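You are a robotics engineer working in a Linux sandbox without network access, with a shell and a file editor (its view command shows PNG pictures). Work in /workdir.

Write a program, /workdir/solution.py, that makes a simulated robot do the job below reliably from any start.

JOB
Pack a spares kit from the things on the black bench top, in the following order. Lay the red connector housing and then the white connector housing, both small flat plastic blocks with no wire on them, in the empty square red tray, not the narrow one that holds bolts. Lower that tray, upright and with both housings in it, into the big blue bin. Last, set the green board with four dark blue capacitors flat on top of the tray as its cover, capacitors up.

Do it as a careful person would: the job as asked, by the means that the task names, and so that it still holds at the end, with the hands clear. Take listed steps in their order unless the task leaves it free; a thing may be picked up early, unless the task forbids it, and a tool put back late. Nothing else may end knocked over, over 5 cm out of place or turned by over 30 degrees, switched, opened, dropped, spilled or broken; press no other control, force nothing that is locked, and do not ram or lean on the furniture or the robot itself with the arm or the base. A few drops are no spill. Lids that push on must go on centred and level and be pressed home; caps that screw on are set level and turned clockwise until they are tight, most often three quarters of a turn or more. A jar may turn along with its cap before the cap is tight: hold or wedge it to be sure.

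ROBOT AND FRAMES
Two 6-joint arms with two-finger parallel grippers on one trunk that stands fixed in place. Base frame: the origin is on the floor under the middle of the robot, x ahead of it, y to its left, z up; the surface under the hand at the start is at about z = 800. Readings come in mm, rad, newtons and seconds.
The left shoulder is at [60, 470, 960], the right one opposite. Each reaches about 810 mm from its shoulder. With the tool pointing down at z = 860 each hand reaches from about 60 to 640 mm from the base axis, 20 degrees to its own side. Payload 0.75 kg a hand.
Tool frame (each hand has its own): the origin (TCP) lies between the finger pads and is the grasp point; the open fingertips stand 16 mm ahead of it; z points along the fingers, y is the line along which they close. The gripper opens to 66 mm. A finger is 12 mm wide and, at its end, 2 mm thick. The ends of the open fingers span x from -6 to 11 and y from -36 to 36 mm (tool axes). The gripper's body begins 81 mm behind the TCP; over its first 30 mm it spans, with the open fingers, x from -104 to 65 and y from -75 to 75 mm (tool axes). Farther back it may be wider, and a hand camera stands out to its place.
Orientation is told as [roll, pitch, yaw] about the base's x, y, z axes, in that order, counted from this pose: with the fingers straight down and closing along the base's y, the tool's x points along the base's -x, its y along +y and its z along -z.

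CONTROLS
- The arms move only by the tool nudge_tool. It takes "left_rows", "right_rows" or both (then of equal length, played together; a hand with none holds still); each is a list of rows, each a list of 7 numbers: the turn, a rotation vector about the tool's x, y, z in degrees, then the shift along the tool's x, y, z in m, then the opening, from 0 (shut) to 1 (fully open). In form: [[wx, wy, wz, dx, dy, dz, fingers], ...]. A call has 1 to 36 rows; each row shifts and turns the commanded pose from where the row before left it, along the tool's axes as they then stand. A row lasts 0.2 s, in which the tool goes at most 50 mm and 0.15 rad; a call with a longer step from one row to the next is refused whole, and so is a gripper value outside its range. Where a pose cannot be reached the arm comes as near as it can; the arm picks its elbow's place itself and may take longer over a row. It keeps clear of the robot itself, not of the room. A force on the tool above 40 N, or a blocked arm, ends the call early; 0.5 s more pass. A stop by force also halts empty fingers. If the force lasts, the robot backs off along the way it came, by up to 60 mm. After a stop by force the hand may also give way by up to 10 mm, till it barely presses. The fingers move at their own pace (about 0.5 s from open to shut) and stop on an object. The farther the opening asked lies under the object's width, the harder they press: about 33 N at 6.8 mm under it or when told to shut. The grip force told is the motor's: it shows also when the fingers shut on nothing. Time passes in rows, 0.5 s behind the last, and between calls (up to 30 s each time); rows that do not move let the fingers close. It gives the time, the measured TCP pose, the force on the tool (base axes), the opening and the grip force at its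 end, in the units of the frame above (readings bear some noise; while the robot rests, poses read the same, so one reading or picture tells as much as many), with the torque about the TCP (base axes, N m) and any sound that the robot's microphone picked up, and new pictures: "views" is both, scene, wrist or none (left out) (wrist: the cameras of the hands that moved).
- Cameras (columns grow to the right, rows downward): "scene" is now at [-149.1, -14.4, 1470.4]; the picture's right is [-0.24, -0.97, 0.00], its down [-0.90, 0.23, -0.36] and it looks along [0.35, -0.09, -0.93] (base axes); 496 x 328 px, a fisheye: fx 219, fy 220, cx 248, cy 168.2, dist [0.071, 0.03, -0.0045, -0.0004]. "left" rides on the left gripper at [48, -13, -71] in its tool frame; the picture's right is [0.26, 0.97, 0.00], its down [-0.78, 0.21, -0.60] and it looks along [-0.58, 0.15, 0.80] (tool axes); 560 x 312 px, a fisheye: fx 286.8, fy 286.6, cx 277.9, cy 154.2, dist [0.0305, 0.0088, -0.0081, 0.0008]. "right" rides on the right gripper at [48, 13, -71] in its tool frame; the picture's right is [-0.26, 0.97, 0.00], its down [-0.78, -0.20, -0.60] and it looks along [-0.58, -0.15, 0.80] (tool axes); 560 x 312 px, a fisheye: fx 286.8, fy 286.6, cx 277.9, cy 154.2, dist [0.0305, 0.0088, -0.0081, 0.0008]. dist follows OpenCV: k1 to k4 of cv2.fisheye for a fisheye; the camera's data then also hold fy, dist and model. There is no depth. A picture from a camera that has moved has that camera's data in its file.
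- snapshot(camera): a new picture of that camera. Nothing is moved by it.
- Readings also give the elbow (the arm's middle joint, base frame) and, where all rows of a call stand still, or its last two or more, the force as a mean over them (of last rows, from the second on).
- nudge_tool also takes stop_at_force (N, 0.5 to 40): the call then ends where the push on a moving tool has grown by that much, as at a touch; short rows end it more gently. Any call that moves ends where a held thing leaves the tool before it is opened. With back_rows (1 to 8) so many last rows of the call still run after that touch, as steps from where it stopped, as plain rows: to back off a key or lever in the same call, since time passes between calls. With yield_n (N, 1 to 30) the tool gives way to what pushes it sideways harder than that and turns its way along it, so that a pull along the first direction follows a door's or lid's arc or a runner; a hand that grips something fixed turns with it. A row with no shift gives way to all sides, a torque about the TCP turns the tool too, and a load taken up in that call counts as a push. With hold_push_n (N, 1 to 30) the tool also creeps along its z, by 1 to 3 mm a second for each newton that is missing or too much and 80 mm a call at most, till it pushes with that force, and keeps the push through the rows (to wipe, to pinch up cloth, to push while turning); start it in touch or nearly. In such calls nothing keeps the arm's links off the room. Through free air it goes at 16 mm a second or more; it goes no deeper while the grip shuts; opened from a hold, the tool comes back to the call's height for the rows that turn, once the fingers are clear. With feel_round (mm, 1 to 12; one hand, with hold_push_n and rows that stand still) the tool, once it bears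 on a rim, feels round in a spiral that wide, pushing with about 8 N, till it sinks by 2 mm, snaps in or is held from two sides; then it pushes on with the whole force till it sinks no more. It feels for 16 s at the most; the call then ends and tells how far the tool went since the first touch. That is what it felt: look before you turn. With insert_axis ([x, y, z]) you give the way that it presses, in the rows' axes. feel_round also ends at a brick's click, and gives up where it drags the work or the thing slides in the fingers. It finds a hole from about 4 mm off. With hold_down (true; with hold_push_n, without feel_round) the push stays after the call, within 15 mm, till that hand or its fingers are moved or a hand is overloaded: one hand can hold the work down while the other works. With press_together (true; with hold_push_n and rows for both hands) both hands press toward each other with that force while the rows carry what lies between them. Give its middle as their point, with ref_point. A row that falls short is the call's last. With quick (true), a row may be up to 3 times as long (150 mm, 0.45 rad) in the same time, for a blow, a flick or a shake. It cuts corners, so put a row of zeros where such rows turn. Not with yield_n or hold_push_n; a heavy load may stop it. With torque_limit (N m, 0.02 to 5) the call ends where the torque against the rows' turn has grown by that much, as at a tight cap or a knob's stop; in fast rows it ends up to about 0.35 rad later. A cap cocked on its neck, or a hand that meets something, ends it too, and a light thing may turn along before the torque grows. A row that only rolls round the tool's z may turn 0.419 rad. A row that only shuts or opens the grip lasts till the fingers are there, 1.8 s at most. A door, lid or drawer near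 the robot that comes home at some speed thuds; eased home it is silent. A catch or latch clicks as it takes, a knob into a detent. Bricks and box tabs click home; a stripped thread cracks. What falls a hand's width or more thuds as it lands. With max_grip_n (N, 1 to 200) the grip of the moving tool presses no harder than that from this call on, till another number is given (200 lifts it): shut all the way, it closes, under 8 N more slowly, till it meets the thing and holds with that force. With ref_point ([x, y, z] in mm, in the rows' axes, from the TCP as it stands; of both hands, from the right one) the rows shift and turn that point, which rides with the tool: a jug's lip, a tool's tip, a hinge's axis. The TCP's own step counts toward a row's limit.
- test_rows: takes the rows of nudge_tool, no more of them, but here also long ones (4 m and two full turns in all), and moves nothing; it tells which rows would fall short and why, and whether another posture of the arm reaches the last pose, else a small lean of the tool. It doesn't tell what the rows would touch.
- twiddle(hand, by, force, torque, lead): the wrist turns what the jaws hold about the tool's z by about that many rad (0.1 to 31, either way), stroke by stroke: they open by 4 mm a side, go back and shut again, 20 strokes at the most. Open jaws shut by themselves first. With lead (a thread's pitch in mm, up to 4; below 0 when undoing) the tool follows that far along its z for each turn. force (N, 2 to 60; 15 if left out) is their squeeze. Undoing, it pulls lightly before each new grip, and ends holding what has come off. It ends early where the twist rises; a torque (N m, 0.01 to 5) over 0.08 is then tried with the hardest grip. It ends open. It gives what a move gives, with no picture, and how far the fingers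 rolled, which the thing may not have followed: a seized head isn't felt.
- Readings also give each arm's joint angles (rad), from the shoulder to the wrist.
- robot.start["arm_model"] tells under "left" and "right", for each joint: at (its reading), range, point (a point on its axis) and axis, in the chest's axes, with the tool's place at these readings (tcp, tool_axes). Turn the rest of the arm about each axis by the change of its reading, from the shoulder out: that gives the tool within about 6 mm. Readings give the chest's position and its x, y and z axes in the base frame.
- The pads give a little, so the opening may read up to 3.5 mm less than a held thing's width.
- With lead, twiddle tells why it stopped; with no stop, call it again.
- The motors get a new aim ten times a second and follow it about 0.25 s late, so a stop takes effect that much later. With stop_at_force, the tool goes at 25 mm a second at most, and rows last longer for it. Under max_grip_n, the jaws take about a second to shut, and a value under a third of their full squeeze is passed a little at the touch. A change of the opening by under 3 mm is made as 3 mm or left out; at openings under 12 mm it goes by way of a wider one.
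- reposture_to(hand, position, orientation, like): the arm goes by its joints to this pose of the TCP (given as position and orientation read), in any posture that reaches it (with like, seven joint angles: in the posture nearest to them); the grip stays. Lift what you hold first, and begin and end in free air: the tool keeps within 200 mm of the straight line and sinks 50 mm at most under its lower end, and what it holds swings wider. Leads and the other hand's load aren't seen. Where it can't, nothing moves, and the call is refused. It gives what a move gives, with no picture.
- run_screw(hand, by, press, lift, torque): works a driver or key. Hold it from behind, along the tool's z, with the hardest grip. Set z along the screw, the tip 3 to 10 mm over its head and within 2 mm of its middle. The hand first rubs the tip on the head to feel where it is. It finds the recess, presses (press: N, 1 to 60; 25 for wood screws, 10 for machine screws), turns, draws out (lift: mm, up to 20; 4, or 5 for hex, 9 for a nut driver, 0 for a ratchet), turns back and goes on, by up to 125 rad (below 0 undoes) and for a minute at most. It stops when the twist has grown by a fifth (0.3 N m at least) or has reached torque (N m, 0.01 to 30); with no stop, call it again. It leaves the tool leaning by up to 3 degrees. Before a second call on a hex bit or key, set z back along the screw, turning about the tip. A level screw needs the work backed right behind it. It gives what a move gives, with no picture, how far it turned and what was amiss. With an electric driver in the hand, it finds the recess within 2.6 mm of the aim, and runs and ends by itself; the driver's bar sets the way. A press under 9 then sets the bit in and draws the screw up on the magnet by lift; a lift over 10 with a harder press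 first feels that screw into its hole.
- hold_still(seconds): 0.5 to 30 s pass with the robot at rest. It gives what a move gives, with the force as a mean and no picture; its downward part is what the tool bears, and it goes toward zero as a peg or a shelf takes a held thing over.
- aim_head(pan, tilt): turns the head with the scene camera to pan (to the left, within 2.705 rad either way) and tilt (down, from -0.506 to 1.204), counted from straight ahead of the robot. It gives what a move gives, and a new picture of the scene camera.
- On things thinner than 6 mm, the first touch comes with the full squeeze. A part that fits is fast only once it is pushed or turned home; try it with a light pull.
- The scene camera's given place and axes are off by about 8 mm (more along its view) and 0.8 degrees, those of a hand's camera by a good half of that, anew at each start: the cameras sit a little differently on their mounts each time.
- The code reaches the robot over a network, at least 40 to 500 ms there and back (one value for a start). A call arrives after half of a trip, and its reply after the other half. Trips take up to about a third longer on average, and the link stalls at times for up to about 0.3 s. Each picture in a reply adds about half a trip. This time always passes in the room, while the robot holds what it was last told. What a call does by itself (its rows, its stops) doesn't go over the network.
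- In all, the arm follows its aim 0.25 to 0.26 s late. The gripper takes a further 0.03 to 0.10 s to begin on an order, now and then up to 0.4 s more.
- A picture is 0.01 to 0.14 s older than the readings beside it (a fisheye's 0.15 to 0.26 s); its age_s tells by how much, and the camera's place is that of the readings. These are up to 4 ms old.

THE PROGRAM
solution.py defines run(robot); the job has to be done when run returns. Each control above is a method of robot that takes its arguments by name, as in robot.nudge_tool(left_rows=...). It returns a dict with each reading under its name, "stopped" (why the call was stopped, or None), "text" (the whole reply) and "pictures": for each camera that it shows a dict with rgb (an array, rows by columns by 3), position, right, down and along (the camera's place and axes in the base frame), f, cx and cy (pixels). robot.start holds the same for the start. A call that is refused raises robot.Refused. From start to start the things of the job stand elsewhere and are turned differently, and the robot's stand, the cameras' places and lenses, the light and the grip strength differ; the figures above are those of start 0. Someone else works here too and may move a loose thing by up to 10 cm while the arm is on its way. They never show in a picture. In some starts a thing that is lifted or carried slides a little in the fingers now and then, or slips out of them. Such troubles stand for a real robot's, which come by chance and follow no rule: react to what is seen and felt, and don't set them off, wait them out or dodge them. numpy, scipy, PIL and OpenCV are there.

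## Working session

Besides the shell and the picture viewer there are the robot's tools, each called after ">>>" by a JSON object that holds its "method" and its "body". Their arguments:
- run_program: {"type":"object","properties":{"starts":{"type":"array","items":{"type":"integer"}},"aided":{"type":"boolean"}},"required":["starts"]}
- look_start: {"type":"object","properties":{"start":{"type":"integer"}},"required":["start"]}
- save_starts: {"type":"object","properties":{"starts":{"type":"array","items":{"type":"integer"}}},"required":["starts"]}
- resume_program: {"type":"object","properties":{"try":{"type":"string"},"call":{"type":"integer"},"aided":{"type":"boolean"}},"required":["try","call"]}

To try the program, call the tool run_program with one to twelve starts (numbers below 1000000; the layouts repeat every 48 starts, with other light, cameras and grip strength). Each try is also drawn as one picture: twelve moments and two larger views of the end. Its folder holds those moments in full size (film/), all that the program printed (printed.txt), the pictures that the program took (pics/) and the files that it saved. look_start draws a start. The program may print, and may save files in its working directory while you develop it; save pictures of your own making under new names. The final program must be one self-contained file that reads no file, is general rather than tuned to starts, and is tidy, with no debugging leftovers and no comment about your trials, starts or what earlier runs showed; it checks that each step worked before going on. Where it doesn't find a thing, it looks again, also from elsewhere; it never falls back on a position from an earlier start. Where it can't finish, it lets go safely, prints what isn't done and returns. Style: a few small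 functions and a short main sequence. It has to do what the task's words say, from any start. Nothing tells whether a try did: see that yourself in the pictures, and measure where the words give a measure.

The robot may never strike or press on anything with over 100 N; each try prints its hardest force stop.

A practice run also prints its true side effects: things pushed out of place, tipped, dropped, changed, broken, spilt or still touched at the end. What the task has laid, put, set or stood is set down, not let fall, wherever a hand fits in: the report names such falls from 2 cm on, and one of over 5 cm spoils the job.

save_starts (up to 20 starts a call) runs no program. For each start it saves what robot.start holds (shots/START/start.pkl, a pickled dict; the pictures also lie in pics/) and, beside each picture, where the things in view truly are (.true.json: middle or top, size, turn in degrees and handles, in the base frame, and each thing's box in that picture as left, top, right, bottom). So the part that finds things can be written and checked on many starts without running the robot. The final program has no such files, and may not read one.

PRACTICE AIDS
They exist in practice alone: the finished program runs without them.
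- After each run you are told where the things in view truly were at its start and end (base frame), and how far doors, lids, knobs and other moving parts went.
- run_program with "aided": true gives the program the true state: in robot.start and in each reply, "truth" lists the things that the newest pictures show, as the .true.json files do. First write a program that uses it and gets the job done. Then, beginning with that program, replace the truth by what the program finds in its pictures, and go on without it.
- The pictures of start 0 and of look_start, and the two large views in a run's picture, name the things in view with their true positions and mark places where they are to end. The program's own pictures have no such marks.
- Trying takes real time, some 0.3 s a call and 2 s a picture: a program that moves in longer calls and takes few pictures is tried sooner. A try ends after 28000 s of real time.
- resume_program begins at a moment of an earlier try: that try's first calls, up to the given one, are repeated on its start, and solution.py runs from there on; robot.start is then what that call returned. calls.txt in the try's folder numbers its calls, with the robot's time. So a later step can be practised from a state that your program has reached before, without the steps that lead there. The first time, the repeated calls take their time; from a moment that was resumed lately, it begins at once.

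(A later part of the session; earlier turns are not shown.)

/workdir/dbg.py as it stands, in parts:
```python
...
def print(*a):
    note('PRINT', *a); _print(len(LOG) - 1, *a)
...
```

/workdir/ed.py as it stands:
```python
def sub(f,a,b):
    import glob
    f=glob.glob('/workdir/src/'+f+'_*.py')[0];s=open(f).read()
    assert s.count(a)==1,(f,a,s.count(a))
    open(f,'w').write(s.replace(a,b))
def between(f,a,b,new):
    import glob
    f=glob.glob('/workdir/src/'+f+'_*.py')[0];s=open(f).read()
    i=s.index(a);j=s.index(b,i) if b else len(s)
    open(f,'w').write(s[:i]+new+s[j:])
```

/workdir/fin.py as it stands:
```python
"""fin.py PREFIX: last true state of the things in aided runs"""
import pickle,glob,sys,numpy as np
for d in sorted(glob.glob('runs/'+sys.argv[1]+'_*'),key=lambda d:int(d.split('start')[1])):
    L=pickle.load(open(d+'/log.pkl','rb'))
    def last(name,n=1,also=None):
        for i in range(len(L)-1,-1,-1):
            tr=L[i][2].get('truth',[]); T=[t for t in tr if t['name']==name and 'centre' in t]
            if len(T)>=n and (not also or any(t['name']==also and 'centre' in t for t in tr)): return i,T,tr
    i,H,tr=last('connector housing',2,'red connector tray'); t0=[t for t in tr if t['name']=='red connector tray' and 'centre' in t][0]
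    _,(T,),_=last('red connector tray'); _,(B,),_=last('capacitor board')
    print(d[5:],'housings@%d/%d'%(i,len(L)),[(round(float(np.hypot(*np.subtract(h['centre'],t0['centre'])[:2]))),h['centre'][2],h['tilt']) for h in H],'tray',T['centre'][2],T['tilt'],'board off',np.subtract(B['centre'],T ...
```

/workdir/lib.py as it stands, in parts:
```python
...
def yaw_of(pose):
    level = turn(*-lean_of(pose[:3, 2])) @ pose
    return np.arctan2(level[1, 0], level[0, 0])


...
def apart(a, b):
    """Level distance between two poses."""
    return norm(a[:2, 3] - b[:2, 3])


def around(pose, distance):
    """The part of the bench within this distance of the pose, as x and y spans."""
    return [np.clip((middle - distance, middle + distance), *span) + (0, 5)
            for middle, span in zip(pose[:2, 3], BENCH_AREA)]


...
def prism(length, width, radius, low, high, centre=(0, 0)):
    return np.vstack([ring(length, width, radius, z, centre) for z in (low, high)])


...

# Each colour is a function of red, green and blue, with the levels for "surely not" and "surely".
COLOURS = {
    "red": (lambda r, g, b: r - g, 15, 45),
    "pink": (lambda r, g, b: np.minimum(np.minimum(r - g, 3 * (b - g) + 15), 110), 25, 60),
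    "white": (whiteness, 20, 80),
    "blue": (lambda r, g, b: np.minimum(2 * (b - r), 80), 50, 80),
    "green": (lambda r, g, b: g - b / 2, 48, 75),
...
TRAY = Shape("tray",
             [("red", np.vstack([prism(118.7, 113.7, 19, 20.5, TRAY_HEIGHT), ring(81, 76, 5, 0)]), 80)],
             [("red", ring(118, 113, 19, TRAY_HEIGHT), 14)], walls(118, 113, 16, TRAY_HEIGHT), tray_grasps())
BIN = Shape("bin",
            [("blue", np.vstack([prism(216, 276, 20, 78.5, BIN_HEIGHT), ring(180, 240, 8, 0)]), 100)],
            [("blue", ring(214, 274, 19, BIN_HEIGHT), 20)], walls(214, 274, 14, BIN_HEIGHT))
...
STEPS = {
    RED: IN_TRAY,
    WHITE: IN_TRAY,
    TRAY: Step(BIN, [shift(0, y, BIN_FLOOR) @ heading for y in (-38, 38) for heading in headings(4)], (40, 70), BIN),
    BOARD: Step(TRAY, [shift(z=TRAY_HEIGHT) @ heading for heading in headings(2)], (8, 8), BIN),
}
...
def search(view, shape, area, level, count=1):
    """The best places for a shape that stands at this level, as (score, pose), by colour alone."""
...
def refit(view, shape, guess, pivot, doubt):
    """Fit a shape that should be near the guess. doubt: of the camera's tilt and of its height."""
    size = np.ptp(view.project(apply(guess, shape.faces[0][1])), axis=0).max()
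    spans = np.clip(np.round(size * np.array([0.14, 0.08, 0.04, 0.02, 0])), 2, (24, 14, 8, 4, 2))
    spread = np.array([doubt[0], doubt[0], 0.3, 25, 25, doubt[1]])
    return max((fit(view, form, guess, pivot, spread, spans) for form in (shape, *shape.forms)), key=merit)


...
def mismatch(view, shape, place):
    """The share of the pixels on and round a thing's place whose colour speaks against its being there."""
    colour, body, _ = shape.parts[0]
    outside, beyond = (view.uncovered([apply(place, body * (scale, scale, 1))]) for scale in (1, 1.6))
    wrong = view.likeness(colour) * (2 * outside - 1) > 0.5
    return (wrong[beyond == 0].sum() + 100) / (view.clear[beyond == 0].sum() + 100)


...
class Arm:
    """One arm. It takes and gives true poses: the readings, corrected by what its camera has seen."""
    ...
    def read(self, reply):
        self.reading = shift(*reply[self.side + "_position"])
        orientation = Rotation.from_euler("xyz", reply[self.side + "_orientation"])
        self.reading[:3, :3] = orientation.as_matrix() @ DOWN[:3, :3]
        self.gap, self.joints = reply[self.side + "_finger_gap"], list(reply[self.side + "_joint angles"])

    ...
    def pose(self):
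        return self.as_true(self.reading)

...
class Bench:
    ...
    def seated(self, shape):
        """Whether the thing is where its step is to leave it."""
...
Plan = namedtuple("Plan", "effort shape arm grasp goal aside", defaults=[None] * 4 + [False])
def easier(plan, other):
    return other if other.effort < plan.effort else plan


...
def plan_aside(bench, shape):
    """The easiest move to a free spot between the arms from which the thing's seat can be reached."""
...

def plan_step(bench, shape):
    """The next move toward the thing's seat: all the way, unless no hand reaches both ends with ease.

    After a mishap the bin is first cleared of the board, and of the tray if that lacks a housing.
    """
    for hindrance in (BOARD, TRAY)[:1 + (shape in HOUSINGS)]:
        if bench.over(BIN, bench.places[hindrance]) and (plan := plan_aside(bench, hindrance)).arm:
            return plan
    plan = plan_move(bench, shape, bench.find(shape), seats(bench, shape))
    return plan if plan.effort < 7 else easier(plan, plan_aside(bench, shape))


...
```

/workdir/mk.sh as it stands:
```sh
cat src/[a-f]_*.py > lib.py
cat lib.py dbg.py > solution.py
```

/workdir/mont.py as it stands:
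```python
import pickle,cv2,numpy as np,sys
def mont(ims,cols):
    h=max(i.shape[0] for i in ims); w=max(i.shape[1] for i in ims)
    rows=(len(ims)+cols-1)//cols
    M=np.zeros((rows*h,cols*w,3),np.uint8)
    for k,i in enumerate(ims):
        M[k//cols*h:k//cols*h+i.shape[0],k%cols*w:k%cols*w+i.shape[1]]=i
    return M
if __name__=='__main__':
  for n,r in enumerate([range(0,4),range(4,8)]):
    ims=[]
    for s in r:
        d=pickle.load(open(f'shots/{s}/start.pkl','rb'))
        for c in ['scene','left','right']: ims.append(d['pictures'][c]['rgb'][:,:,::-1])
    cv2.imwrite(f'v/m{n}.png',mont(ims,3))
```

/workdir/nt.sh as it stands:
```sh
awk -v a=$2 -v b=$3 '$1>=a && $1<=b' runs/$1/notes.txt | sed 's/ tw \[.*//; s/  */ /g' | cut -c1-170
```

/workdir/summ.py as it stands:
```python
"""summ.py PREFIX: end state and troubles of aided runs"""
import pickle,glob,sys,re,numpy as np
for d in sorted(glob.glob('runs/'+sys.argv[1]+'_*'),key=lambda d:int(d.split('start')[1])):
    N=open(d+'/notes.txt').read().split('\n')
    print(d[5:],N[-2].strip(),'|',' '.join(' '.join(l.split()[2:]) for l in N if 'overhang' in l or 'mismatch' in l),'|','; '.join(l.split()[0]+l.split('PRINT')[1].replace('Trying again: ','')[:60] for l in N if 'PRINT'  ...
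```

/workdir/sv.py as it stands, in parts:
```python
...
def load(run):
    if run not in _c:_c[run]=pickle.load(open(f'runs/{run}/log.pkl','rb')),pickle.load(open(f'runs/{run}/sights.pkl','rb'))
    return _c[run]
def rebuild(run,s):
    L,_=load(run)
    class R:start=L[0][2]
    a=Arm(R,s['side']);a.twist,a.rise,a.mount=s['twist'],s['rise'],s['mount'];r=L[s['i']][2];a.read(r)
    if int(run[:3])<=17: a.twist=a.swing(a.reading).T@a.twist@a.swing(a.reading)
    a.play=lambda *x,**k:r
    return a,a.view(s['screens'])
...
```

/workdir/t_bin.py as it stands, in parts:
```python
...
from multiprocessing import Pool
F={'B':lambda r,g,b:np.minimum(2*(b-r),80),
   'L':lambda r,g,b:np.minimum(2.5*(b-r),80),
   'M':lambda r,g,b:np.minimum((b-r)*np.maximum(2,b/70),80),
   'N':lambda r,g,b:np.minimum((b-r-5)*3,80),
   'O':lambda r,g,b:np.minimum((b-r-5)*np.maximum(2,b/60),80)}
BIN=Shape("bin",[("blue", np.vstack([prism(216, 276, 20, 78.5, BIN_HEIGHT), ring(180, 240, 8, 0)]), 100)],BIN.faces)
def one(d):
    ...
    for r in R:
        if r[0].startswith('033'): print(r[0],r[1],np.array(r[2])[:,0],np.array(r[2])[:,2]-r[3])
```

```bash
cd /workdir && cat > e1.py <<'EOF'
from ed import *
sub('b', '''# Each colour is a function''', '''def ruddiness(r, g, b):
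    """High for red, also where glare has bleached it."""
    return np.maximum(r - g, np.minimum(r - 150, 3 * (r - b) + 70))


# Each colour is a function''')
sub('b', '''    "pink": (''', '''    "ruddy": (ruddiness, 15, 45),
    "pink": (''')
sub('b', '''[("red", np.vstack([prism(118.7''', '''[("ruddy", np.vstack([prism(118.7''')
sub('c', '''    colour, body, _ = shape.parts[0]
''', '''    colour, body = shape.faces[0][0], shape.parts[0][1]
''')
EOF
PYTHONPATH=. python3 e1.py && sh mk.sh && sh nt.sh 036_start78 194 205 | cut -c1-130 && python3 - <<'EOF'
import lib
from lib import *
from sv import *
np.set_printoptions(precision=2,suppress=True,linewidth=170)
run='036_start78';s=[s for s in load(run)[1] if s['i']==205][0];arm,v=rebuild(run,s)
print(s['guess'][:3,3],np.degrees(yaw_of(s['guess'])),[(round(f[1],2),f[0][:3,3]) for f in s['fits']])
print([(round(a,2),p[:3,3],round(np.degrees(yaw_of(p)))) for a,p in search(v,BIN,around(s['guess'],130),800,2)])
r,g,b=v.rgb
print([(int(r[y,260]),int(g[y,260]),int(b[y,260])) for y in range(212,248,2)])
for name,f in dict(old=lambda r,g,b:np.minimum(b-r,80),new=lambda r,g,b:np.minimum(2*(b-r),80),clip=lambda r,g,b:np.clip(2*(b-r),0,80),c10=lambda r,g,b:np.clip(2*(b-r),10,80)).items():
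    lib.COLOURS['blue']=(f,50,80);p=refit(v,BIN,s['guess'],arm.pose[:3,3],(0.04,4));print(name,p.fitting,p.pose[:3,3])
EOF
```

```text
194 carry underside [118] lead [3.6 4.7 6.4] gap 2.7
201 lower r from [-1.1 -1.9 26.6] to [2.3 2.1 2.3] lead [-0.3 1.5 4. ] calls 6 stretch 414
202 grip 24 gap 22.8 force 0.0
205 sight r bin r130 first 0.56/0.54 best 0.65/0.62 at [ 506.9 -242.9 801.2] yaw 88.4 tilt 1.8 moved 24.2 err [24.9 1.1] 1.4
[ 482.73 -240.83  800.  ] 88.32123080467579 [(np.float64(0.56), array([ 484.77, -244.16,  803.98])), (np.float64(0.54), array([ 485.15, -244.16,  804.16])), (np.float64(0.38), array([ 501.87, -276.41,  807.12])), (np.float64(0.65), array([ 506.87, -242.9 ,  801.17])), (np.float64(0.38), array([ 523.66, -209.39,  808.97]))]
[(0.52, array([ 482.73, -240.83,  800.  ]), 90), (0.36, array([ 512.73, -230.83,  800.  ]), 97)]
[(79, 107, 217), (82, 108, 212), (83, 107, 207), (87, 110, 209), (105, 129, 223), (164, 187, 262), (180, 200, 264), (193, 207, 251), (240, 254, 266), (242, 255, 265), (236, 245, 256), (127, 127, 135), (189, 193, 202), (242, 254, 264), (241, 253, 261), (161, 159, 153), (210, 199, 186), (224, 210, 195)]
old 0.9056603773584906 [ 483.73 -240.52  797.09]
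new 0.5555555555555556 [ 484.77 -244.16  803.98]
clip 1.0 [ 483.32 -241.05  799.56]
c10 1.0 [ 483.4  -241.03  799.41]
```

```bash
cd /workdir && python3 - <<'EOF'
s=open('/workdir/t_bin.py').read()
a=s.index("F={"); b=s.index("def one")
s=s[:a]+'''F={'B':lambda r,g,b:np.minimum(2*(b-r),80),
   'P':lambda r,g,b:np.clip(2*(b-r),0,80),
   'Q':lambda r,g,b:np.clip(2*(b-r),20,80),
   'J':lambda r,g,b:np.clip((b-r-10)*2.5,0,80),
   'R':lambda r,g,b:np.clip(2*(b-r),10,90)}
'''+s[b:]
s=s.replace("if r[0].startswith('033'):","if np.array(r[2])[:,0].min()<0.93:").replace("[1:5]","[1:6]").replace("np.array(r[2])[:,2]-r[3])","norm(np.array(r[2])[:,3:],axis=1).round())")
open('/workdir/t_bin.py','w').write(s)
EOF
timeout 570 python3 t_bin.py 2>&1 | tail -22
```

```text
61 (298, 5, 5)
B fit [0.4  0.96 1.   1.  ] tilt [0.33 0.82 1.23 4.72] dz [-4.39 -2.58 -0.02  2.    4.56] err [ 3.42  8.68 72.  ]
P fit [0.4  0.96 1.   1.  ] tilt [0.33 0.79 1.16 4.72] dz [-3.47 -2.58 -0.04  1.92  4.15] err [ 3.41  8.26 73.76]
Q fit [0.4  0.96 1.   1.  ] tilt [0.32 0.77 1.14 4.58] dz [-3.35 -2.32  0.18  2.17  4.36] err [ 3.55  8.73 74.59]
J fit [0.4  0.96 1.   1.  ] tilt [0.33 0.77 1.26 4.64] dz [-3.22 -2.19  0.26  2.3   4.58] err [ 3.47  8.45 74.8 ]
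R fit [0.4  0.97 1.   1.  ] tilt [0.32 0.74 1.14 4.69] dz [-3.35 -2.28  0.3   2.22  4.33] err [ 3.52  8.38 75.48]
029_start114 22 [0.94 0.94 0.92 0.92 0.92] [11. 11. 11. 11. 11.]
030_start115 125 [0.4 0.4 0.4 0.4 0.4] [72. 74. 75. 75. 75.]
033_start33 161 [0.96 0.96 0.94 0.88 0.9 ] [ 9.  9.  9.  4. 13.]
036_start33 122 [0.88 0.87 0.9  0.88 0.9 ] [5. 5. 6. 6. 5.]
036_start78 205 [0.69 1.   1.   1.   1.  ] [12.  3.  3.  3.  4.]
036_start78 231 [0.73 1.   1.   1.   1.  ] [30.  3.  2.  2.  3.]
```

```bash
cd /workdir && cat > e1.py <<'EOF'
from ed import *
sub('b', '''np.minimum(2 * (b - r), 80), 50, 80)''', '''np.clip(2 * (b - r), 0, 80), 50, 80)''')
EOF
PYTHONPATH=. python3 e1.py && sh mk.sh && python3 -c "import lib"; ls shots | wc -l
```

```text
32
```

>>> {"method": "save_starts", "body": {"starts": [1440,1441,1442,1443,1444,1445,1446,1447,1448,1449,1450,1451,1452,1453,1454,1455,1456,1457,1458,1459]}}

```text
shots/1440: start.pkl, pics/000_scene.true.json, pics/000_right.true.json, pics/000_left.true.json
shots/1441: start.pkl, pics/000_scene.true.json, pics/000_right.true.json, pics/000_left.true.json
shots/1442: start.pkl, pics/000_scene.true.json, pics/000_right.true.json, pics/000_left.true.json
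shots/1443: start.pkl, pics/000_scene.true.json, pics/000_right.true.json, pics/000_left.true.json
shots/1444: start.pkl, pics/000_scene.true.json, pics/000_right.true.json, pics/000_left.true.json
shots/1445: start.pkl, pics/000_scene.true.json, pics/000_right.true.json, pics/000_left.true.json
shots/1446: start.pkl, pics/000_scene.true.json, pics/000_right.true.json, pics/000_left.true.json
shots/1447: start.pkl, pics/000_scene.true.json, pics/000_right.true.json, pics/000_left.true.json
shots/1448: start.pkl, pics/000_scene.true.json, pics/000_right.true.json, pics/000_left.true.json
shots/1449: start.pkl, pics/000_scene.true.json, pics/000_right.true.json, pics/000_left.true.json
shots/1450: start.pkl, pics/000_scene.true.json, pics/000_right.true.json, pics/000_left.true.json
shots/1451: start.pkl, pics/000_scene.true.json, pics/000_right.true.json, pics/000_left.true.json
shots/1452: start.pkl, pics/000_scene.true.json, pics/000_right.true.json, pics/000_left.true.json
shots/1453: start.pkl, pics/000_scene.true.json, pics/000_right.true.json, pics/000_left.true.json
shots/1454: start.pkl, pics/000_scene.true.json, pics/000_right.true.json, pics/000_left.true.json
shots/1455: start.pkl, pics/000_scene.true.json, pics/000_right.true.json, pics/000_left.true.json
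shots/1456: start.pkl, pics/000_scene.true.json, pics/000_right.true.json, pics/000_left.true.json
shots/1457: start.pkl, pics/000_scene.true.json, pics/000_right.true.json, pics/000_left.true.json
shots/1458: start.pkl, pics/000_scene.true.json, pics/000_right.true.json, pics/000_left.true.json
shots/1459: start.pkl, pics/000_scene.true.json, pics/000_right.true.json, pics/000_left.true.json
```

>>> {"method": "save_starts", "body": {"starts": [1500,1501,1502,1503,1504,1505,1506,1507,1508,1509,1510,1511,1512,1513,1514,1515,1516,1517,1518,1519]}}

```text
shots/1500: start.pkl, pics/000_scene.true.json, pics/000_right.true.json, pics/000_left.true.json
shots/1501: start.pkl, pics/000_scene.true.json, pics/000_right.true.json, pics/000_left.true.json
shots/1502: start.pkl, pics/000_scene.true.json, pics/000_right.true.json, pics/000_left.true.json
shots/1503: start.pkl, pics/000_scene.true.json, pics/000_right.true.json, pics/000_left.true.json
shots/1504: start.pkl, pics/000_scene.true.json, pics/000_right.true.json, pics/000_left.true.json
shots/1505: start.pkl, pics/000_scene.true.json, pics/000_right.true.json, pics/000_left.true.json
shots/1506: start.pkl, pics/000_scene.true.json, pics/000_right.true.json, pics/000_left.true.json
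shots/1507: start.pkl, pics/000_scene.true.json, pics/000_right.true.json, pics/000_left.true.json
shots/1508: start.pkl, pics/000_scene.true.json, pics/000_right.true.json, pics/000_left.true.json
shots/1509: start.pkl, pics/000_scene.true.json, pics/000_right.true.json, pics/000_left.true.json
shots/1510: start.pkl, pics/000_scene.true.json, pics/000_right.true.json, pics/000_left.true.json
shots/1511: start.pkl, pics/000_scene.true.json, pics/000_right.true.json, pics/000_left.true.json
shots/1512: start.pkl, pics/000_scene.true.json, pics/000_right.true.json, pics/000_left.true.json
shots/1513: start.pkl, pics/000_scene.true.json, pics/000_right.true.json, pics/000_left.true.json
shots/1514: start.pkl, pics/000_scene.true.json, pics/000_right.true.json, pics/000_left.true.json
shots/1515: start.pkl, pics/000_scene.true.json, pics/000_right.true.json, pics/000_left.true.json
shots/1516: start.pkl, pics/000_scene.true.json, pics/000_right.true.json, pics/000_left.true.json
shots/1517: start.pkl, pics/000_scene.true.json, pics/000_right.true.json, pics/000_left.true.json
shots/1518: start.pkl, pics/000_scene.true.json, pics/000_right.true.json, pics/000_left.true.json
shots/1519: start.pkl, pics/000_scene.true.json, pics/000_right.true.json, pics/000_left.true.json
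```

```bash
cd /workdir && python3 - <<'EOF'
import pickle,glob,numpy as np
def lv(st):
    o=[]
    for c in('left','right'):
        im=st['pictures'][c]['rgb'].astype(float);g=im.mean(2);grey=(np.ptp(im,axis=2)<25)
        o.append(int(np.median(g[:130][grey[:130]&(g[:130]<170)])))
    return o
R=[]
for d in glob.glob('shots/1[45]??'):
    R.append((int(d[6:]),lv(pickle.load(open(d+'/start.pkl','rb')))))
R.sort(key=lambda r:-max(r[1]));print(R[:8],R[-4:]);print(sorted(R,key=lambda r:min(r[1]))[:3], np.median([r[1] for r in R]))
for run in('036_start78','036_start33','036_start81','036_start2','031_start961'): print(run,lv(pickle.load(open('runs/'+run+'/log.pkl','rb'))[0][2]))
EOF
```

```text
[(1500, [96, 64]), (1512, [81, 57]), (1449, [78, 40]), (1454, [76, 41]), (1452, [69, 76]), (1505, [73, 58]), (1456, [72, 64]), (1441, [63, 72])] [(1513, [48, 53]), (1503, [53, 38]), (1455, [52, 52]), (1508, [43, 41])]
[(1503, [53, 38]), (1449, [78, 40]), (1454, [76, 41])] 63.0
036_start78 [86, 80]
036_start33 [55, 87]
036_start81 [58, 61]
036_start2 [76, 69]
031_start961 [70, 84]
```

>>> {"method": "run_program", "body": {"starts": [78,1500,1512,1449,1508], "aided": true}}

```text
start 78: the program ran to its end; ended at 481 s after 239 calls; force stops 0; side effects: none; picture: runs/039_start78/film.png
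truly, at the start (base frame, mm): connector housing middle [332.0, -57.0, 804.0], turned -76.0 degrees; red connector tray top [513.0, -8.0, 803.0], turned -148.0 degrees; connector housing middle [265.0, 8.0, 804.0], turned -131.0 degrees; red connector tray middle [513.0, -8.0, 811.0], turned -148.0 degrees; blue rework bin middle [482.0, -244.0, 840.0], turned -93.0 degrees; capacitor board middle [441.0, 268.0, 825.0], turned 114.0 degrees
truly, at the end (base frame, mm): connector housing middle [523.0, -268.0, 812.0], turned 177.0 degrees; red connector tray top [522.0, -249.0, 807.0], turned 87.0 degrees; red connector tray middle [522.0, -249.0, 815.0], turned 87.0 degrees; blue rework bin middle [482.0, -244.0, 840.0], turned -93.0 degrees; capacitor board middle [522.0, -247.0, 851.0], turned 89.0 degrees; first spare panel arc force twisted wires middle [315.0, -700.0, 1018.0]; first spare panel current twisted wires middle [281.0, -716.0, 1015.0]; first spare panel current wire connector middle [277.0, -753.0, 1022.0], turned -109.0 degrees; front panel middle [280.0, -712.0, 905.0], turned -90.0 degrees; first spare panel meter twisted wires middle [340.0, -760.0, 1044.0]; bare chassis fan rotor middle [484.0, -676.0, 923.0], turned to -0.0 degrees (shut 0.0, open 360.0); bare chassis breaker toggle middle [485.0, -651.0, 838.0], turned to -25.0 degrees (shut -25.0, open 25.0); brass nut middle [590.0, 280.0, 807.0], turned -80.0 degrees; hex bolt middle [595.0, 295.0, 808.0], turned -109.0 degrees; bare chassis middle [478.0, -810.0, 910.0], turned -90.0 degrees; brass nut middle [619.0, 303.0, 807.0], turned 172.0 degrees
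truly, parts that move: bare chassis fan rotor turns from 0 (shut) to 360 (open) degrees: -0 at the start, -0 to -0 on the way, -0 at the end; bare chassis breaker toggle turns from -25 (shut) to 25 (open) degrees: -25 at the start, -25 to -25 on the way, -25 at the end; right pallet stop turns from 0 (shut) to 175 (open) degrees: -0 at the start, -0 to -0 on the way, -0 at the end; driver bit slides from 0 (shut) to 3 (open) mm: 0 at the start, 0 to 0 on the way, 0 at the end; current knob turns from -135 (shut) to 135 (open) degrees: 0 at the start, 0 to 0 on the way, 0 at the end; left pallet stop turns from 0 (shut) to 175 (open) degrees: -0 at the start, -0 to -0 on the way, -0 at the end; driver direction switch turns from 0 (shut) to 90 (open) degrees: 0 at the start, 0 to 0 on the way, 0 at the end; coupler sleeve slides from 0 (shut) to 4 (open) mm: -0 at the start, -0 to -0 on the way, -0 at the end

start 1500: the program ran to its end; ended at 548 s after 263 calls; force stops 0; side effects: none; picture: runs/039_start1500/film.png
truly, at the start (base frame, mm): connector housing middle [355.0, -31.0, 804.0], turned 130.0 degrees; red connector tray top [470.0, 29.0, 803.0], turned -161.0 degrees; connector housing middle [326.0, -167.0, 804.0], turned -151.0 degrees; red connector tray middle [470.0, 29.0, 811.0], turned -161.0 degrees; blue rework bin middle [369.0, -351.0, 840.0], turned 78.0 degrees; capacitor board middle [397.0, 296.0, 825.0], turned -9.0 degrees; brass nut middle [540.0, 280.0, 807.0], turned -80.0 degrees; hex bolt middle [545.0, 295.0, 808.0], turned -109.0 degrees; hex bolt middle [560.0, 275.0, 808.0], turned -74.0 degrees; red bolt tray middle [569.0, 288.0, 811.0], turned -91.0 degrees
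truly, at the end (base frame, mm): red connector tray top [309.0, -428.0, 807.0], turned -14.0 degrees; red connector tray middle [309.0, -428.0, 815.0], turned -14.0 degrees; blue rework bin middle [349.0, -439.0, 840.0], turned 78.0 degrees; capacitor board middle [308.0, -429.0, 851.0], turned 165.0 degrees; first spare panel lamp wire connector middle [260.0, -638.0, 1009.0], turned -117.0 degrees; first spare panel lamp twisted wires middle [257.0, -672.0, 1002.0]; first spare panel arc force wire connector middle [277.0, -685.0, 1054.0], turned -136.0 degrees; first spare panel arc force twisted wires middle [265.0, -700.0, 1018.0]; first spare panel current twisted wires middle [231.0, -716.0, 1015.0]; front panel middle [230.0, -712.0, 905.0], turned -90.0 degrees; bare chassis fan rotor middle [434.0, -676.0, 923.0], turned to -0.0 degrees (shut 0.0, open 360.0); first spare panel meter twisted wires middle [290.0, -760.0, 1044.0]; brass nut middle [540.0, 280.0, 807.0], turned -80.0 degrees; hex bolt middle [545.0, 295.0, 808.0], turned -109.0 degrees; brass nut middle [569.0, 303.0, 807.0], turned 172.0 degrees; hex bolt middle [560.0, 275.0, 808.0], turned -74.0 degrees
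truly, parts that move: bare chassis fan rotor turns from 0 (shut) to 360 (open) degrees: -0 at the start, -0 to -0 on the way, -0 at the end; bare chassis breaker toggle turns from -25 (shut) to 25 (open) degrees: -25 at the start, -25 to -25 on the way, -25 at the end; driver bit slides from 0 (shut) to 3 (open) mm: 0 at the start, 0 to 0 on the way, 0 at the end; current knob turns from -135 (shut) to 135 (open) degrees: 0 at the start, 0 to 0 on the way, 0 at the end; right pallet stop turns from 0 (shut) to 175 (open) degrees: -0 at the start, -0 to -0 on the way, -0 at the end; driver direction switch turns from 0 (shut) to 90 (open) degrees: 0 at the start, 0 to 0 on the way, 0 at the end; coupler sleeve slides from 0 (shut) to 4 (open) mm: -0 at the start, -0 to -0 on the way, -0 at the end; red air valve turns from 0 (shut) to 90 (open) degrees: -0 at the start, -0 to -0 on the way, -0 at the end
122 Trying again: the bin is not where it was.
183 Trying again: the left arm stopped short: stopped in row 3 (left hand): the held thing left the tool; the commanded pose is now the measured one.

start 1512: the program ran to its end; ended at 330 s after 182 calls; force stops 0; side effects: none; picture: runs/039_start1512/film.png
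truly, at the start (base frame, mm): connector housing middle [258.0, -18.0, 804.0], turned 178.0 degrees; red connector tray top [449.0, 60.0, 803.0], turned 110.0 degrees; connector housing middle [321.0, 61.0, 804.0], turned 25.0 degrees; red connector tray middle [449.0, 60.0, 811.0], turned 110.0 degrees; blue rework bin middle [456.0, -239.0, 840.0], turned 99.0 degrees; capacitor board middle [444.0, 280.0, 825.0], turned -95.0 degrees; brass nut middle [540.0, 280.0, 807.0], turned -80.0 degrees; hex bolt middle [545.0, 295.0, 808.0], turned -109.0 degrees; hex bolt middle [560.0, 275.0, 808.0], turned -74.0 degrees; red bolt tray middle [569.0, 288.0, 811.0], turned -91.0 degrees; brass nut middle [569.0, 303.0, 807.0], turned 172.0 degrees; hex bolt middle [580.0, 296.0, 808.0], turned 155.0 degrees; sleeved lead connector middle [612.0, 139.0, 803.0], turned 162.0 degrees; hex bolt middle [595.0, 285.0, 808.0], turned 149.0 degrees; red lead middle [689.0, 146.0, 817.0]
truly, at the end (base frame, mm): red connector tray middle [490.0, -226.0, 815.0], turned 11.0 degrees; blue rework bin middle [454.0, -240.0, 840.0], turned 99.0 degrees; capacitor board middle [493.0, -226.0, 851.0], turned 11.0 degrees; first spare panel lamp wire connector middle [260.0, -638.0, 1009.0], turned -117.0 degrees; first spare panel lamp twisted wires middle [257.0, -672.0, 1002.0]; first spare panel arc force wire connector middle [277.0, -685.0, 1054.0], turned -136.0 degrees; first spare panel arc force twisted wires middle [265.0, -700.0, 1018.0]; first spare panel current twisted wires middle [231.0, -716.0, 1015.0]; bare chassis fan rotor middle [434.0, -676.0, 923.0], turned to -0.0 degrees (shut 0.0, open 360.0); front panel middle [230.0, -712.0, 905.0], turned -90.0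 degrees; first spare panel meter twisted wires middle [290.0, -760.0, 1044.0]; brass nut middle [540.0, 280.0, 807.0], turned -80.0 degrees; hex bolt middle [545.0, 295.0, 808.0], turned -109.0 degrees; brass nut middle [569.0, 303.0, 807.0], turned 172.0 degrees; hex bolt middle [560.0, 275.0, 808.0], turned -74.0 degrees; red bolt tray middle [569.0, 288.0, 811.0], turned -91.0 degrees
truly, parts that move: bare chassis fan rotor turns from 0 (shut) to 360 (open) degrees: -0 at the start, -0 to -0 on the way, -0 at the end; right pallet stop turns from 0 (shut) to 175 (open) degrees: -0 at the start, -0 to -0 on the way, -0 at the end; driver bit slides from 0 (shut) to 3 (open) mm: 0 at the start, 0 to 0 on the way, 0 at the end; current knob turns from -135 (shut) to 135 (open) degrees: 0 at the start, 0 to 0 on the way, 0 at the end; bare chassis breaker toggle turns from -25 (shut) to 25 (open) degrees: -25 at the start, -25 to -25 on the way, -25 at the end; left pallet stop turns from 0 (shut) to 175 (open) degrees: -0 at the start, -0 to -0 on the way, -0 at the end; driver direction switch turns from 0 (shut) to 90 (open) degrees: 0 at the start, 0 to 0 on the way, 0 at the end; coupler sleeve slides from 0 (shut) to 4 (open) mm: -0 at the start, -0 to -0 on the way, -0 at the end

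start 1449: the program ran to its end; ended at 282 s after 182 calls; force stops 0; side effects: none; picture: runs/039_start1449/film.png
truly, at the start (base frame, mm): connector housing middle [309.0, 149.0, 804.0], turned 60.0 degrees; red connector tray top [484.0, -14.0, 803.0], turned 14.0 degrees; connector housing middle [336.0, -63.0, 804.0], turned 84.0 degrees; red connector tray middle [484.0, -14.0, 811.0], turned 14.0 degrees; blue rework bin middle [477.0, -284.0, 840.0], turned 60.0 degrees; capacitor board middle [417.0, 242.0, 825.0], turned -46.0 degrees; hex bolt middle [595.0, 245.0, 808.0], turned -109.0 degrees; hex bolt middle [610.0, 225.0, 808.0], turned -74.0 degrees
truly, at the end (base frame, mm): red connector tray top [510.0, -300.0, 807.0], turned -29.0 degrees; red connector tray middle [510.0, -300.0, 815.0], turned -29.0 degrees; blue rework bin middle [477.0, -284.0, 840.0], turned 60.0 degrees; capacitor board middle [511.0, -300.0, 851.0], turned -29.0 degrees; first spare panel lamp twisted wires middle [307.0, -722.0, 1002.0]; first spare panel arc force twisted wires middle [315.0, -750.0, 1018.0]; first spare panel current twisted wires middle [281.0, -766.0, 1015.0]; front panel middle [280.0, -762.0, 905.0], turned -90.0 degrees; bare chassis fan rotor middle [484.0, -726.0, 923.0], turned to -0.0 degrees (shut 0.0, open 360.0); first spare panel meter twisted wires middle [340.0, -810.0, 1044.0]; hand brush middle [310.0, 820.0, 839.0], turned -86.0 degrees; brass nut middle [590.0, 230.0, 807.0], turned -80.0 degrees; hex bolt middle [595.0, 245.0, 808.0], turned -109.0 degrees
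truly, parts that move: bare chassis fan rotor turns from 0 (shut) to 360 (open) degrees: -0 at the start, -0 to -0 on the way, -0 at the end; right pallet stop turns from 0 (shut) to 175 (open) degrees: -0 at the start, -0 to -0 on the way, -0 at the end; driver bit slides from 0 (shut) to 3 (open) mm: 0 at the start, 0 to 0 on the way, 0 at the end; bare chassis breaker toggle turns from -25 (shut) to 25 (open) degrees: -25 at the start, -25 to -25 on the way, -25 at the end; left pallet stop turns from 0 (shut) to 175 (open) degrees: -0 at the start, -0 to -0 on the way, -0 at the end; breaker toggle turns from -25 (shut) to 25 (open) degrees: -25 at the start, -25 to -25 on the way, -25 at the end; current knob turns from -135 (shut) to 135 (open) degrees: 0 at the start, 0 to 0 on the way, 0 at the end; driver direction switch turns from 0 (shut) to 90 (open) degrees: 0 at the start, 0 to 0 on the way, 0 at the end

start 1508: the program ran to its end; ended at 476 s after 244 calls; force stops 0; side effects: none; picture: runs/039_start1508/film.png
truly, at the start (base frame, mm): connector housing middle [307.0, 85.0, 804.0], turned 60.0 degrees; red connector tray top [370.0, -64.0, 803.0], turned -178.0 degrees; connector housing middle [215.0, -47.0, 804.0], turned 60.0 degrees; red connector tray middle [370.0, -64.0, 811.0], turned -178.0 degrees; blue rework bin middle [400.0, -324.0, 840.0], turned -33.0 degrees; capacitor board middle [325.0, 255.0, 825.0], turned 20.0 degrees; brass nut middle [540.0, 280.0, 807.0], turned -80.0 degrees; sleeved lead connector middle [612.0, 139.0, 803.0], turned 162.0 degrees; hex bolt middle [545.0, 295.0, 808.0], turned -109.0 degrees; hex bolt middle [560.0, 275.0, 808.0], turned -74.0 degrees; first spare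 panel lamp wire connector middle [260.0, -638.0, 1009.0], turned -117.0 degrees; red bolt tray middle [569.0, 288.0, 811.0], turned -91.0 degrees; brass nut middle [569.0, 303.0, 807.0], turned 172.0 degrees; hex bolt middle [580.0, 296.0, 808.0], turned 155.0 degrees
truly, at the end (base frame, mm): connector housing middle [361.0, -73.0, 808.0], turned -145.0 degrees; red connector tray top [354.0, -63.0, 803.0], turned -174.0 degrees; connector housing middle [385.0, 16.0, 804.0], turned -44.0 degrees; red connector tray middle [354.0, -63.0, 811.0], turned -174.0 degrees; blue rework bin middle [400.0, -324.0, 840.0], turned -33.0 degrees; capacitor board middle [325.0, 255.0, 825.0], turned 20.0 degrees; first spare panel lamp wire connector middle [260.0, -638.0, 1009.0], turned -117.0 degrees; first spare panel lamp twisted wires middle [257.0, -672.0, 1002.0]; first spare panel arc force wire connector middle [277.0, -685.0, 1054.0], turned -136.0 degrees; first spare panel arc force twisted wires middle [265.0, -700.0, 1018.0]; first spare panel current twisted wires middle [231.0, -716.0, 1015.0]; bare chassis fan rotor middle [434.0, -676.0, 923.0], turned to -0.0 degrees (shut 0.0, open 360.0); front panel middle [230.0, -712.0, 905.0], turned -90.0 degrees; first spare panel meter twisted wires middle [290.0, -760.0, 1044.0]; brass nut middle [540.0, 280.0, 807.0], turned -80.0 degrees; hex bolt middle [545.0, 295.0, 808.0], turned -109.0 degrees
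truly, parts that move: bare chassis fan rotor turns from 0 (shut) to 360 (open) degrees: -0 at the start, -0 to -0 on the way, -0 at the end; bare chassis breaker toggle turns from -25 (shut) to 25 (open) degrees: -25 at the start, -25 to -25 on the way, -25 at the end; driver bit slides from 0 (shut) to 3 (open) mm: 0 at the start, 0 to 0 on the way, 0 at the end; right pallet stop turns from 0 (shut) to 175 (open) degrees: -0 at the start, -0 to -0 on the way, -0 at the end
104 Trying again: the right arm stopped short: stopped in row 7 (right hand): the held thing left the tool; the commanded pose is now the measured one.
115 Trying again: no hand can move the white housing.
123 Trying again: no hand can move the white housing.
131 Trying again: no hand can move the white housing.
139 Trying again: no hand can move the white housing.
147 Trying again: no hand can move the white housing.
155 Trying again: no hand can move the white housing.
163 Trying again: no hand can move the white housing.
171 Trying again: no hand can move the white housing.
179 Trying again: no hand can move the white housing.
187 Trying again: no hand can move the white housing.
195 Trying again: no hand can move the white housing.
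203 Trying again: no hand can move the white housing.
211 Trying again: no hand can move the white housing.
219 Trying again: no hand can move the white housing.
227 Trying again: no hand can move the white housing.
235 Trying again: no hand can move the white housing.
243 Trying again: no hand can move the white housing.
244 Not done: the white housing is not laid in its place.
244 Not done: the tray is not laid in its place.
244 Not done: the board is not laid in its place.
```

```bash
cd /workdir && python3 fin.py 039 2>&1 | cut -c1-150; python3 summ.py 039 | cut -c1-60,200-; sh nt.sh 039_start1508 100 115 | cut -c1-120; cat mkex.py | head -30; python3 sv.py 039_start1508:$(grep "sight . white" runs/039_start1508/notes.txt | tail -1 | awk '{print $1}') c=1
```

```text
039_start78 housings@213/240 [(19, 812.0, 0), (20, 812.0, 0)] tray 815.0 0 board off [ 0.  2. 36.] 0 2
039_start1449 housings@160/183 [(20, 812.0, 0), (21, 812.0, 0)] tray 815.0 0 board off [ 1.  0. 36.] 0 0
039_start1500 housings@238/264 [(20, 812.0, 0), (14, 812.0, 0)] tray 815.0 0 board off [-1. -1. 36.] 0 -1
039_start1508 housings@244/245 [(12, 808.0, 0), (85, 804.0, 180)] tray 811.0 0 board off [-29. 318.  14.] 0 14
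039_start1512 housings@159/183 [(19, 812.0, 0), (15, 812.0, 0)] tray 815.0 0 board off [ 3.  0. 36.] 0 0
039_start78 239 END t 480.7 cpu 39 | 0.04 0.03 0.03 0.02 [ 0
039_start1449 182 END t 281.7 cpu 18 | 0.12 0.03 0.02 0.03 [
039_start1500 263 END t 547.5 cpu 61 | 0.05 0.05 0.93 0.92 0 112] 
039_start1508 244 END t 476.3 cpu 57 | 0.04 0.03 | 104 the r31 no hand can move the white housing.; 139 no hand can move the white housing.; 147 no hand can move the white housing.; 155 no hand can move the white housing.; 163 no hand can move the white housing.; 171 no hand can move the white housing.; 179 no hand can move the white housing.; 187 no hand can move the white housing.; 195 no hand can move the white housing.; 203 no hand can move the white housing.; 211 no hand can move the white housing.; 219 no hand can move the white housing.; 227 no hand can move the white housing.; 235 no hand can move the white housing.; 243 no hand can move the white housing.; 244 Not done: the white housing is not laid in its place.; 244 Not done: the tray is not laid in its place.; 244 Not done: the board is not laid in its place. | NONE [] 
039_start1512 182 END t 330.0 cpu 25 | 0.05 0.02 0.10 0.04 [
100 grip 13.0 gap 12.9 force 0.1
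101 lower r from [-3.4 -0.7 3.7] to [-2.1 -1.1 0.1] lead [1.8 0.9 2.1] calls 1 stretch 412
102 grip 0 gap 2.7 force 5.7
103 carry underside [101] lead [0. 0. 0.] gap 0.0
104 grip 24 gap 24.1 force 0.0
104 PRINT Trying again: the right arm stopped short: stopped in row 7 (right hand): the held thing left the tool; the co
108 sight r bin r130 first 1.00/0.62 best 1.00/0.62 at [ 400.6 -323.4 800. ] yaw 147.3 tilt 0.0 moved 0.6 err [0.6 0.6] 
110 sight r tray r130 first 0.99/0.95 best 0.99/0.95 at [355.1 -63.5 800. ] yaw 5.5 tilt 0.0 moved 13.0 err [ 1.1 -0.5] 
111 sight r red h r130 first 0.40/1.00 best 1.00/1.00 at [363.5 -72. 802.8] yaw 34.6 tilt 0.0 moved 16.4 err [2.5 1. ] -
112 sight r white r130 first 0.00/1.00 best 0.90/1.00 at [385.7 14.5 802.4] yaw 137.8 tilt 0.1 moved 81.4 err [ 0.7 -1.5
115 sight l white r130 first 1.00/1.00 best 1.00/1.00 at [384.5 8.9 797.7] yaw 136.1 tilt 0.1 moved 5.7 err [-0.5 -7.1] 
115 PRINT Trying again: no hand can move the white housing.
import pickle,sys
L=pickle.load(open('runs/017_start29/log.pkl','rb'))
R=[L[i][1]['right_rows'] for i in (97,98)]
open('solution.py','w').write('''
import numpy as np
from scipy.spatial.transform import Rotation as Ro
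R=%r
def T(r):
    m=np.eye(4); m[:3,:3]=Ro.from_rotvec(np.radians(r[:3])).as_matrix(); m[:3,3]=r[3:6]; return m
def row(m): return [*np.degrees(Ro.from_matrix(m[:3,:3]).as_rotvec()).tolist(),*m[:3,3].tolist(),0]
F=R[1]; B=[row(np.linalg.inv(T(r))) for r in F[::-1]]
def half(rows):
    o=[]
    for r in rows:
        a=T([v/2 for v in r]); o+=[row(a),row(np.linalg.inv(a)@T(r))]
    return [o[:36],o[36:]]
def show(r):
    t=[t for t in r['truth'] if t['name']=='red connector tray' and 'centre' in t]
    o=[]
    if t:
        M=Ro.from_euler('xyz',r['right_orientation']).as_matrix()
        o=(M.T@(np.array(t[0]['centre'])-r['right_position'])).round(),t[0]['tilt']
    print(r['t'],r['right_finger_gap'],r['stopped'] and r['stopped'][:18],'thud' in r['text'],o)
    return r['stopped']
def run(robot):
    robot.nudge_tool(right_rows=[[0]*7]*2,max_grip_n=%s)
    for rows in %s:
        r=robot.nudge_tool(right_rows=rows)
        if r['stopped']: show(r); break
        if 'thud' in r['text']: print('thud')
```

View /workdir/v/a.png

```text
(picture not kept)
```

```bash
cd /workdir && cat > e1.py <<'EOF'
from ed import *
sub('f', '''def plan_step(bench, shape):''', '''def plan_room(bench, shape):
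    """The move that takes the nearest loose neighbour away from a thing that the fingers cannot get at."""
    gaps = {other: apart(bench.places[other], bench.places[shape]) - (other.size[0] + shape.size[0]) / 2
            for other in STEPS if other is not shape and not bench.seated(other)}
    if min(gaps.values(), default=np.inf) > 60:
        return Plan(np.inf)
    return plan_aside(bench, min(gaps, key=gaps.get))


def plan_step(bench, shape):''')
sub('f', '''    return plan if plan.effort < 7 else easier(plan, plan_aside(bench, shape))
''', '''    if plan.effort > 7:
        plan = easier(plan, plan_aside(bench, shape))
    return plan if plan.arm or bench.seated(shape) else plan_room(bench, shape)
''')
EOF
PYTHONPATH=. python3 e1.py && sh mk.sh && cat > mkres.py <<'EOF'
"""mkres.py RUN: solution.py that takes the job up again from a resumed state"""
import pickle,sys,numpy as np
s=pickle.load(open('runs/%s/log.pkl'%sys.argv[1],'rb'))[0][2]
def plain(x):
    if isinstance(x,dict): return {k:plain(v) for k,v in x.items() if k not in('rgb','truth','text')}
    return np.asarray(x).tolist() if isinstance(x,(np.ndarray,np.generic)) else x
open('solution.py','w').write(open('lib.py').read()+open('dbg.py').read()+'''
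START=%r
_init=Arm.__init__
def init(self,robot,side):
    now=robot.start; robot.start=START; _init(self,robot,side); robot.start=now
    self.read(now); self.command=self.reading; self.astray=self.reading[2,3]<1000
Arm.__init__=init
'''%plain(s))
EOF
python3 mkres.py 039_start1508 && python3 -c "import solution"
```

```text
(no output)
```

>>> {"method": "resume_program", "body": {"try": "039_start1508", "call": 104, "aided": true}}

```text
start 1508: the program ran to its end; ended at 580 s after 245 calls; force stops 0; side effects: none; picture: runs/040_start1508/film.png
truly, at the start (base frame, mm): connector housing middle [307.0, 85.0, 804.0], turned 60.0 degrees; red connector tray top [370.0, -64.0, 803.0], turned -178.0 degrees; connector housing middle [215.0, -47.0, 804.0], turned 60.0 degrees; red connector tray middle [370.0, -64.0, 811.0], turned -178.0 degrees; blue rework bin middle [400.0, -324.0, 840.0], turned -33.0 degrees; capacitor board middle [325.0, 255.0, 825.0], turned 20.0 degrees; brass nut middle [540.0, 280.0, 807.0], turned -80.0 degrees; sleeved lead connector middle [612.0, 139.0, 803.0], turned 162.0 degrees; hex bolt middle [545.0, 295.0, 808.0], turned -109.0 degrees; hex bolt middle [560.0, 275.0, 808.0], turned -74.0 degrees; first spare panel lamp wire connector middle [260.0, -638.0, 1009.0], turned -117.0 degrees; red bolt tray middle [569.0, 288.0, 811.0], turned -91.0 degrees; brass nut middle [569.0, 303.0, 807.0], turned 172.0 degrees; hex bolt middle [580.0, 296.0, 808.0], turned 155.0 degrees
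truly, at the end (base frame, mm): red connector tray top [378.0, -353.0, 807.0], turned -33.0 degrees; red connector tray middle [378.0, -353.0, 815.0], turned -33.0 degrees; blue rework bin middle [400.0, -324.0, 840.0], turned -33.0 degrees; capacitor board middle [379.0, -353.0, 851.0], turned -31.0 degrees; first spare panel lamp wire connector middle [260.0, -638.0, 1009.0], turned -117.0 degrees; first spare panel lamp twisted wires middle [257.0, -672.0, 1002.0]; first spare panel arc force wire connector middle [277.0, -685.0, 1054.0], turned -136.0 degrees; first spare panel arc force twisted wires middle [265.0, -700.0, 1018.0]; first spare panel current twisted wires middle [231.0, -716.0, 1015.0]; bare chassis fan rotor middle [434.0, -676.0, 923.0], turned to -0.0 degrees (shut 0.0, open 360.0); front panel middle [230.0, -712.0, 905.0], turned -90.0 degrees; first spare panel meter twisted wires middle [290.0, -760.0, 1044.0]; hex bolt middle [545.0, 295.0, 808.0], turned -109.0 degrees; brass nut middle [569.0, 303.0, 807.0], turned 172.0 degrees; hex bolt middle [560.0, 275.0, 808.0], turned -74.0 degrees; red bolt tray middle [569.0, 288.0, 811.0], turned -91.0 degrees
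truly, parts that move: bare chassis fan rotor turns from 0 (shut) to 360 (open) degrees: -0 at the start, -0 to -0 on the way, -0 at the end; bare chassis breaker toggle turns from -25 (shut) to 25 (open) degrees: -25 at the start, -25 to -25 on the way, -25 at the end; driver bit slides from 0 (shut) to 3 (open) mm: 0 at the start, 0 to 0 on the way, 0 at the end; right pallet stop turns from 0 (shut) to 175 (open) degrees: -0 at the start, -0 to -0 on the way, -0 at the end; current knob turns from -135 (shut) to 135 (open) degrees: 0 at the start, 0 to 0 on the way, 0 at the end; driver direction switch turns from 0 (shut) to 90 (open) degrees: 0 at the start, 0 to 0 on the way, 0 at the end; coupler sleeve slides from 0 (shut) to 4 (open) mm: -0 at the start, -0 to -0 on the way, -0 at the end
```

```bash
cd /workdir && grep -E "PICK|PRINT" runs/040_start1508/notes.txt | cut -c1-90; python3 fin.py 040; sh mk.sh; for s in 78 1500 1512 1449; do echo $s; awk '/sight/ && /r130/' runs/039_start$s/notes.txt | sed 's/  */ /g; s/ tw \[.*//' | awk '{for(i=1;i<=NF;i++) if($i=="best"){split($(i+1),a,"/"); if(a[1]<0.75) print}}' | cut -c1-130 | head -6; done; grep PICK runs/039_start78/notes.txt | cut -c1-60
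```

```text
 38 PICK right red housing grasp [24] lean 24 open 48 t 234.9
 62 PICK left tray grasp [25] lean 21 open 26 t 274.2
 90 PICK right white housing grasp [24] lean 24 open 48 t 320.2
119 PICK left white housing grasp [15] lean 13 open 34 t 388.7
150 PICK right tray grasp [1] lean 24 open 26 t 432.8
186 PICK left board grasp [0] lean 0 open 66.0 t 491.9
220 PICK right board grasp [0] lean 0 open 66.0 t 545.3
040_start1508 housings@223/246 [(17, 812.0, 0), (17, 812.0, 180)] tray 815.0 0 board off [ 1.  0. 36.] 0 2
78
 44 sight l white r130 first 0.00/0.90 best 0.62/1.00 NONE
 46 sight l white r130 first 0.00/0.72 best 0.00/0.72 NONE
206 sight l board r130 first 0.74/0.85 best 0.74/0.85 at [331.1 24.2 800. ] yaw 88.8 tilt 0.0 moved 1.8 err [10.1 8.2] 1.8
1500
1512
1449
 53 PICK right red housing grasp [26] lean 34 open 48 t 128.
 80 PICK right white housing grasp [3] lean 24 open 34 t 174
112 PICK left tray grasp [25] lean 21 open 26 t 228.7
141 PICK right tray grasp [5] lean 21 open 26 t 285.4
176 PICK left board grasp [9] lean 0 open 66.0 t 354.6
210 PICK right board grasp [0] lean 0 open 66.0 t 429.7
```

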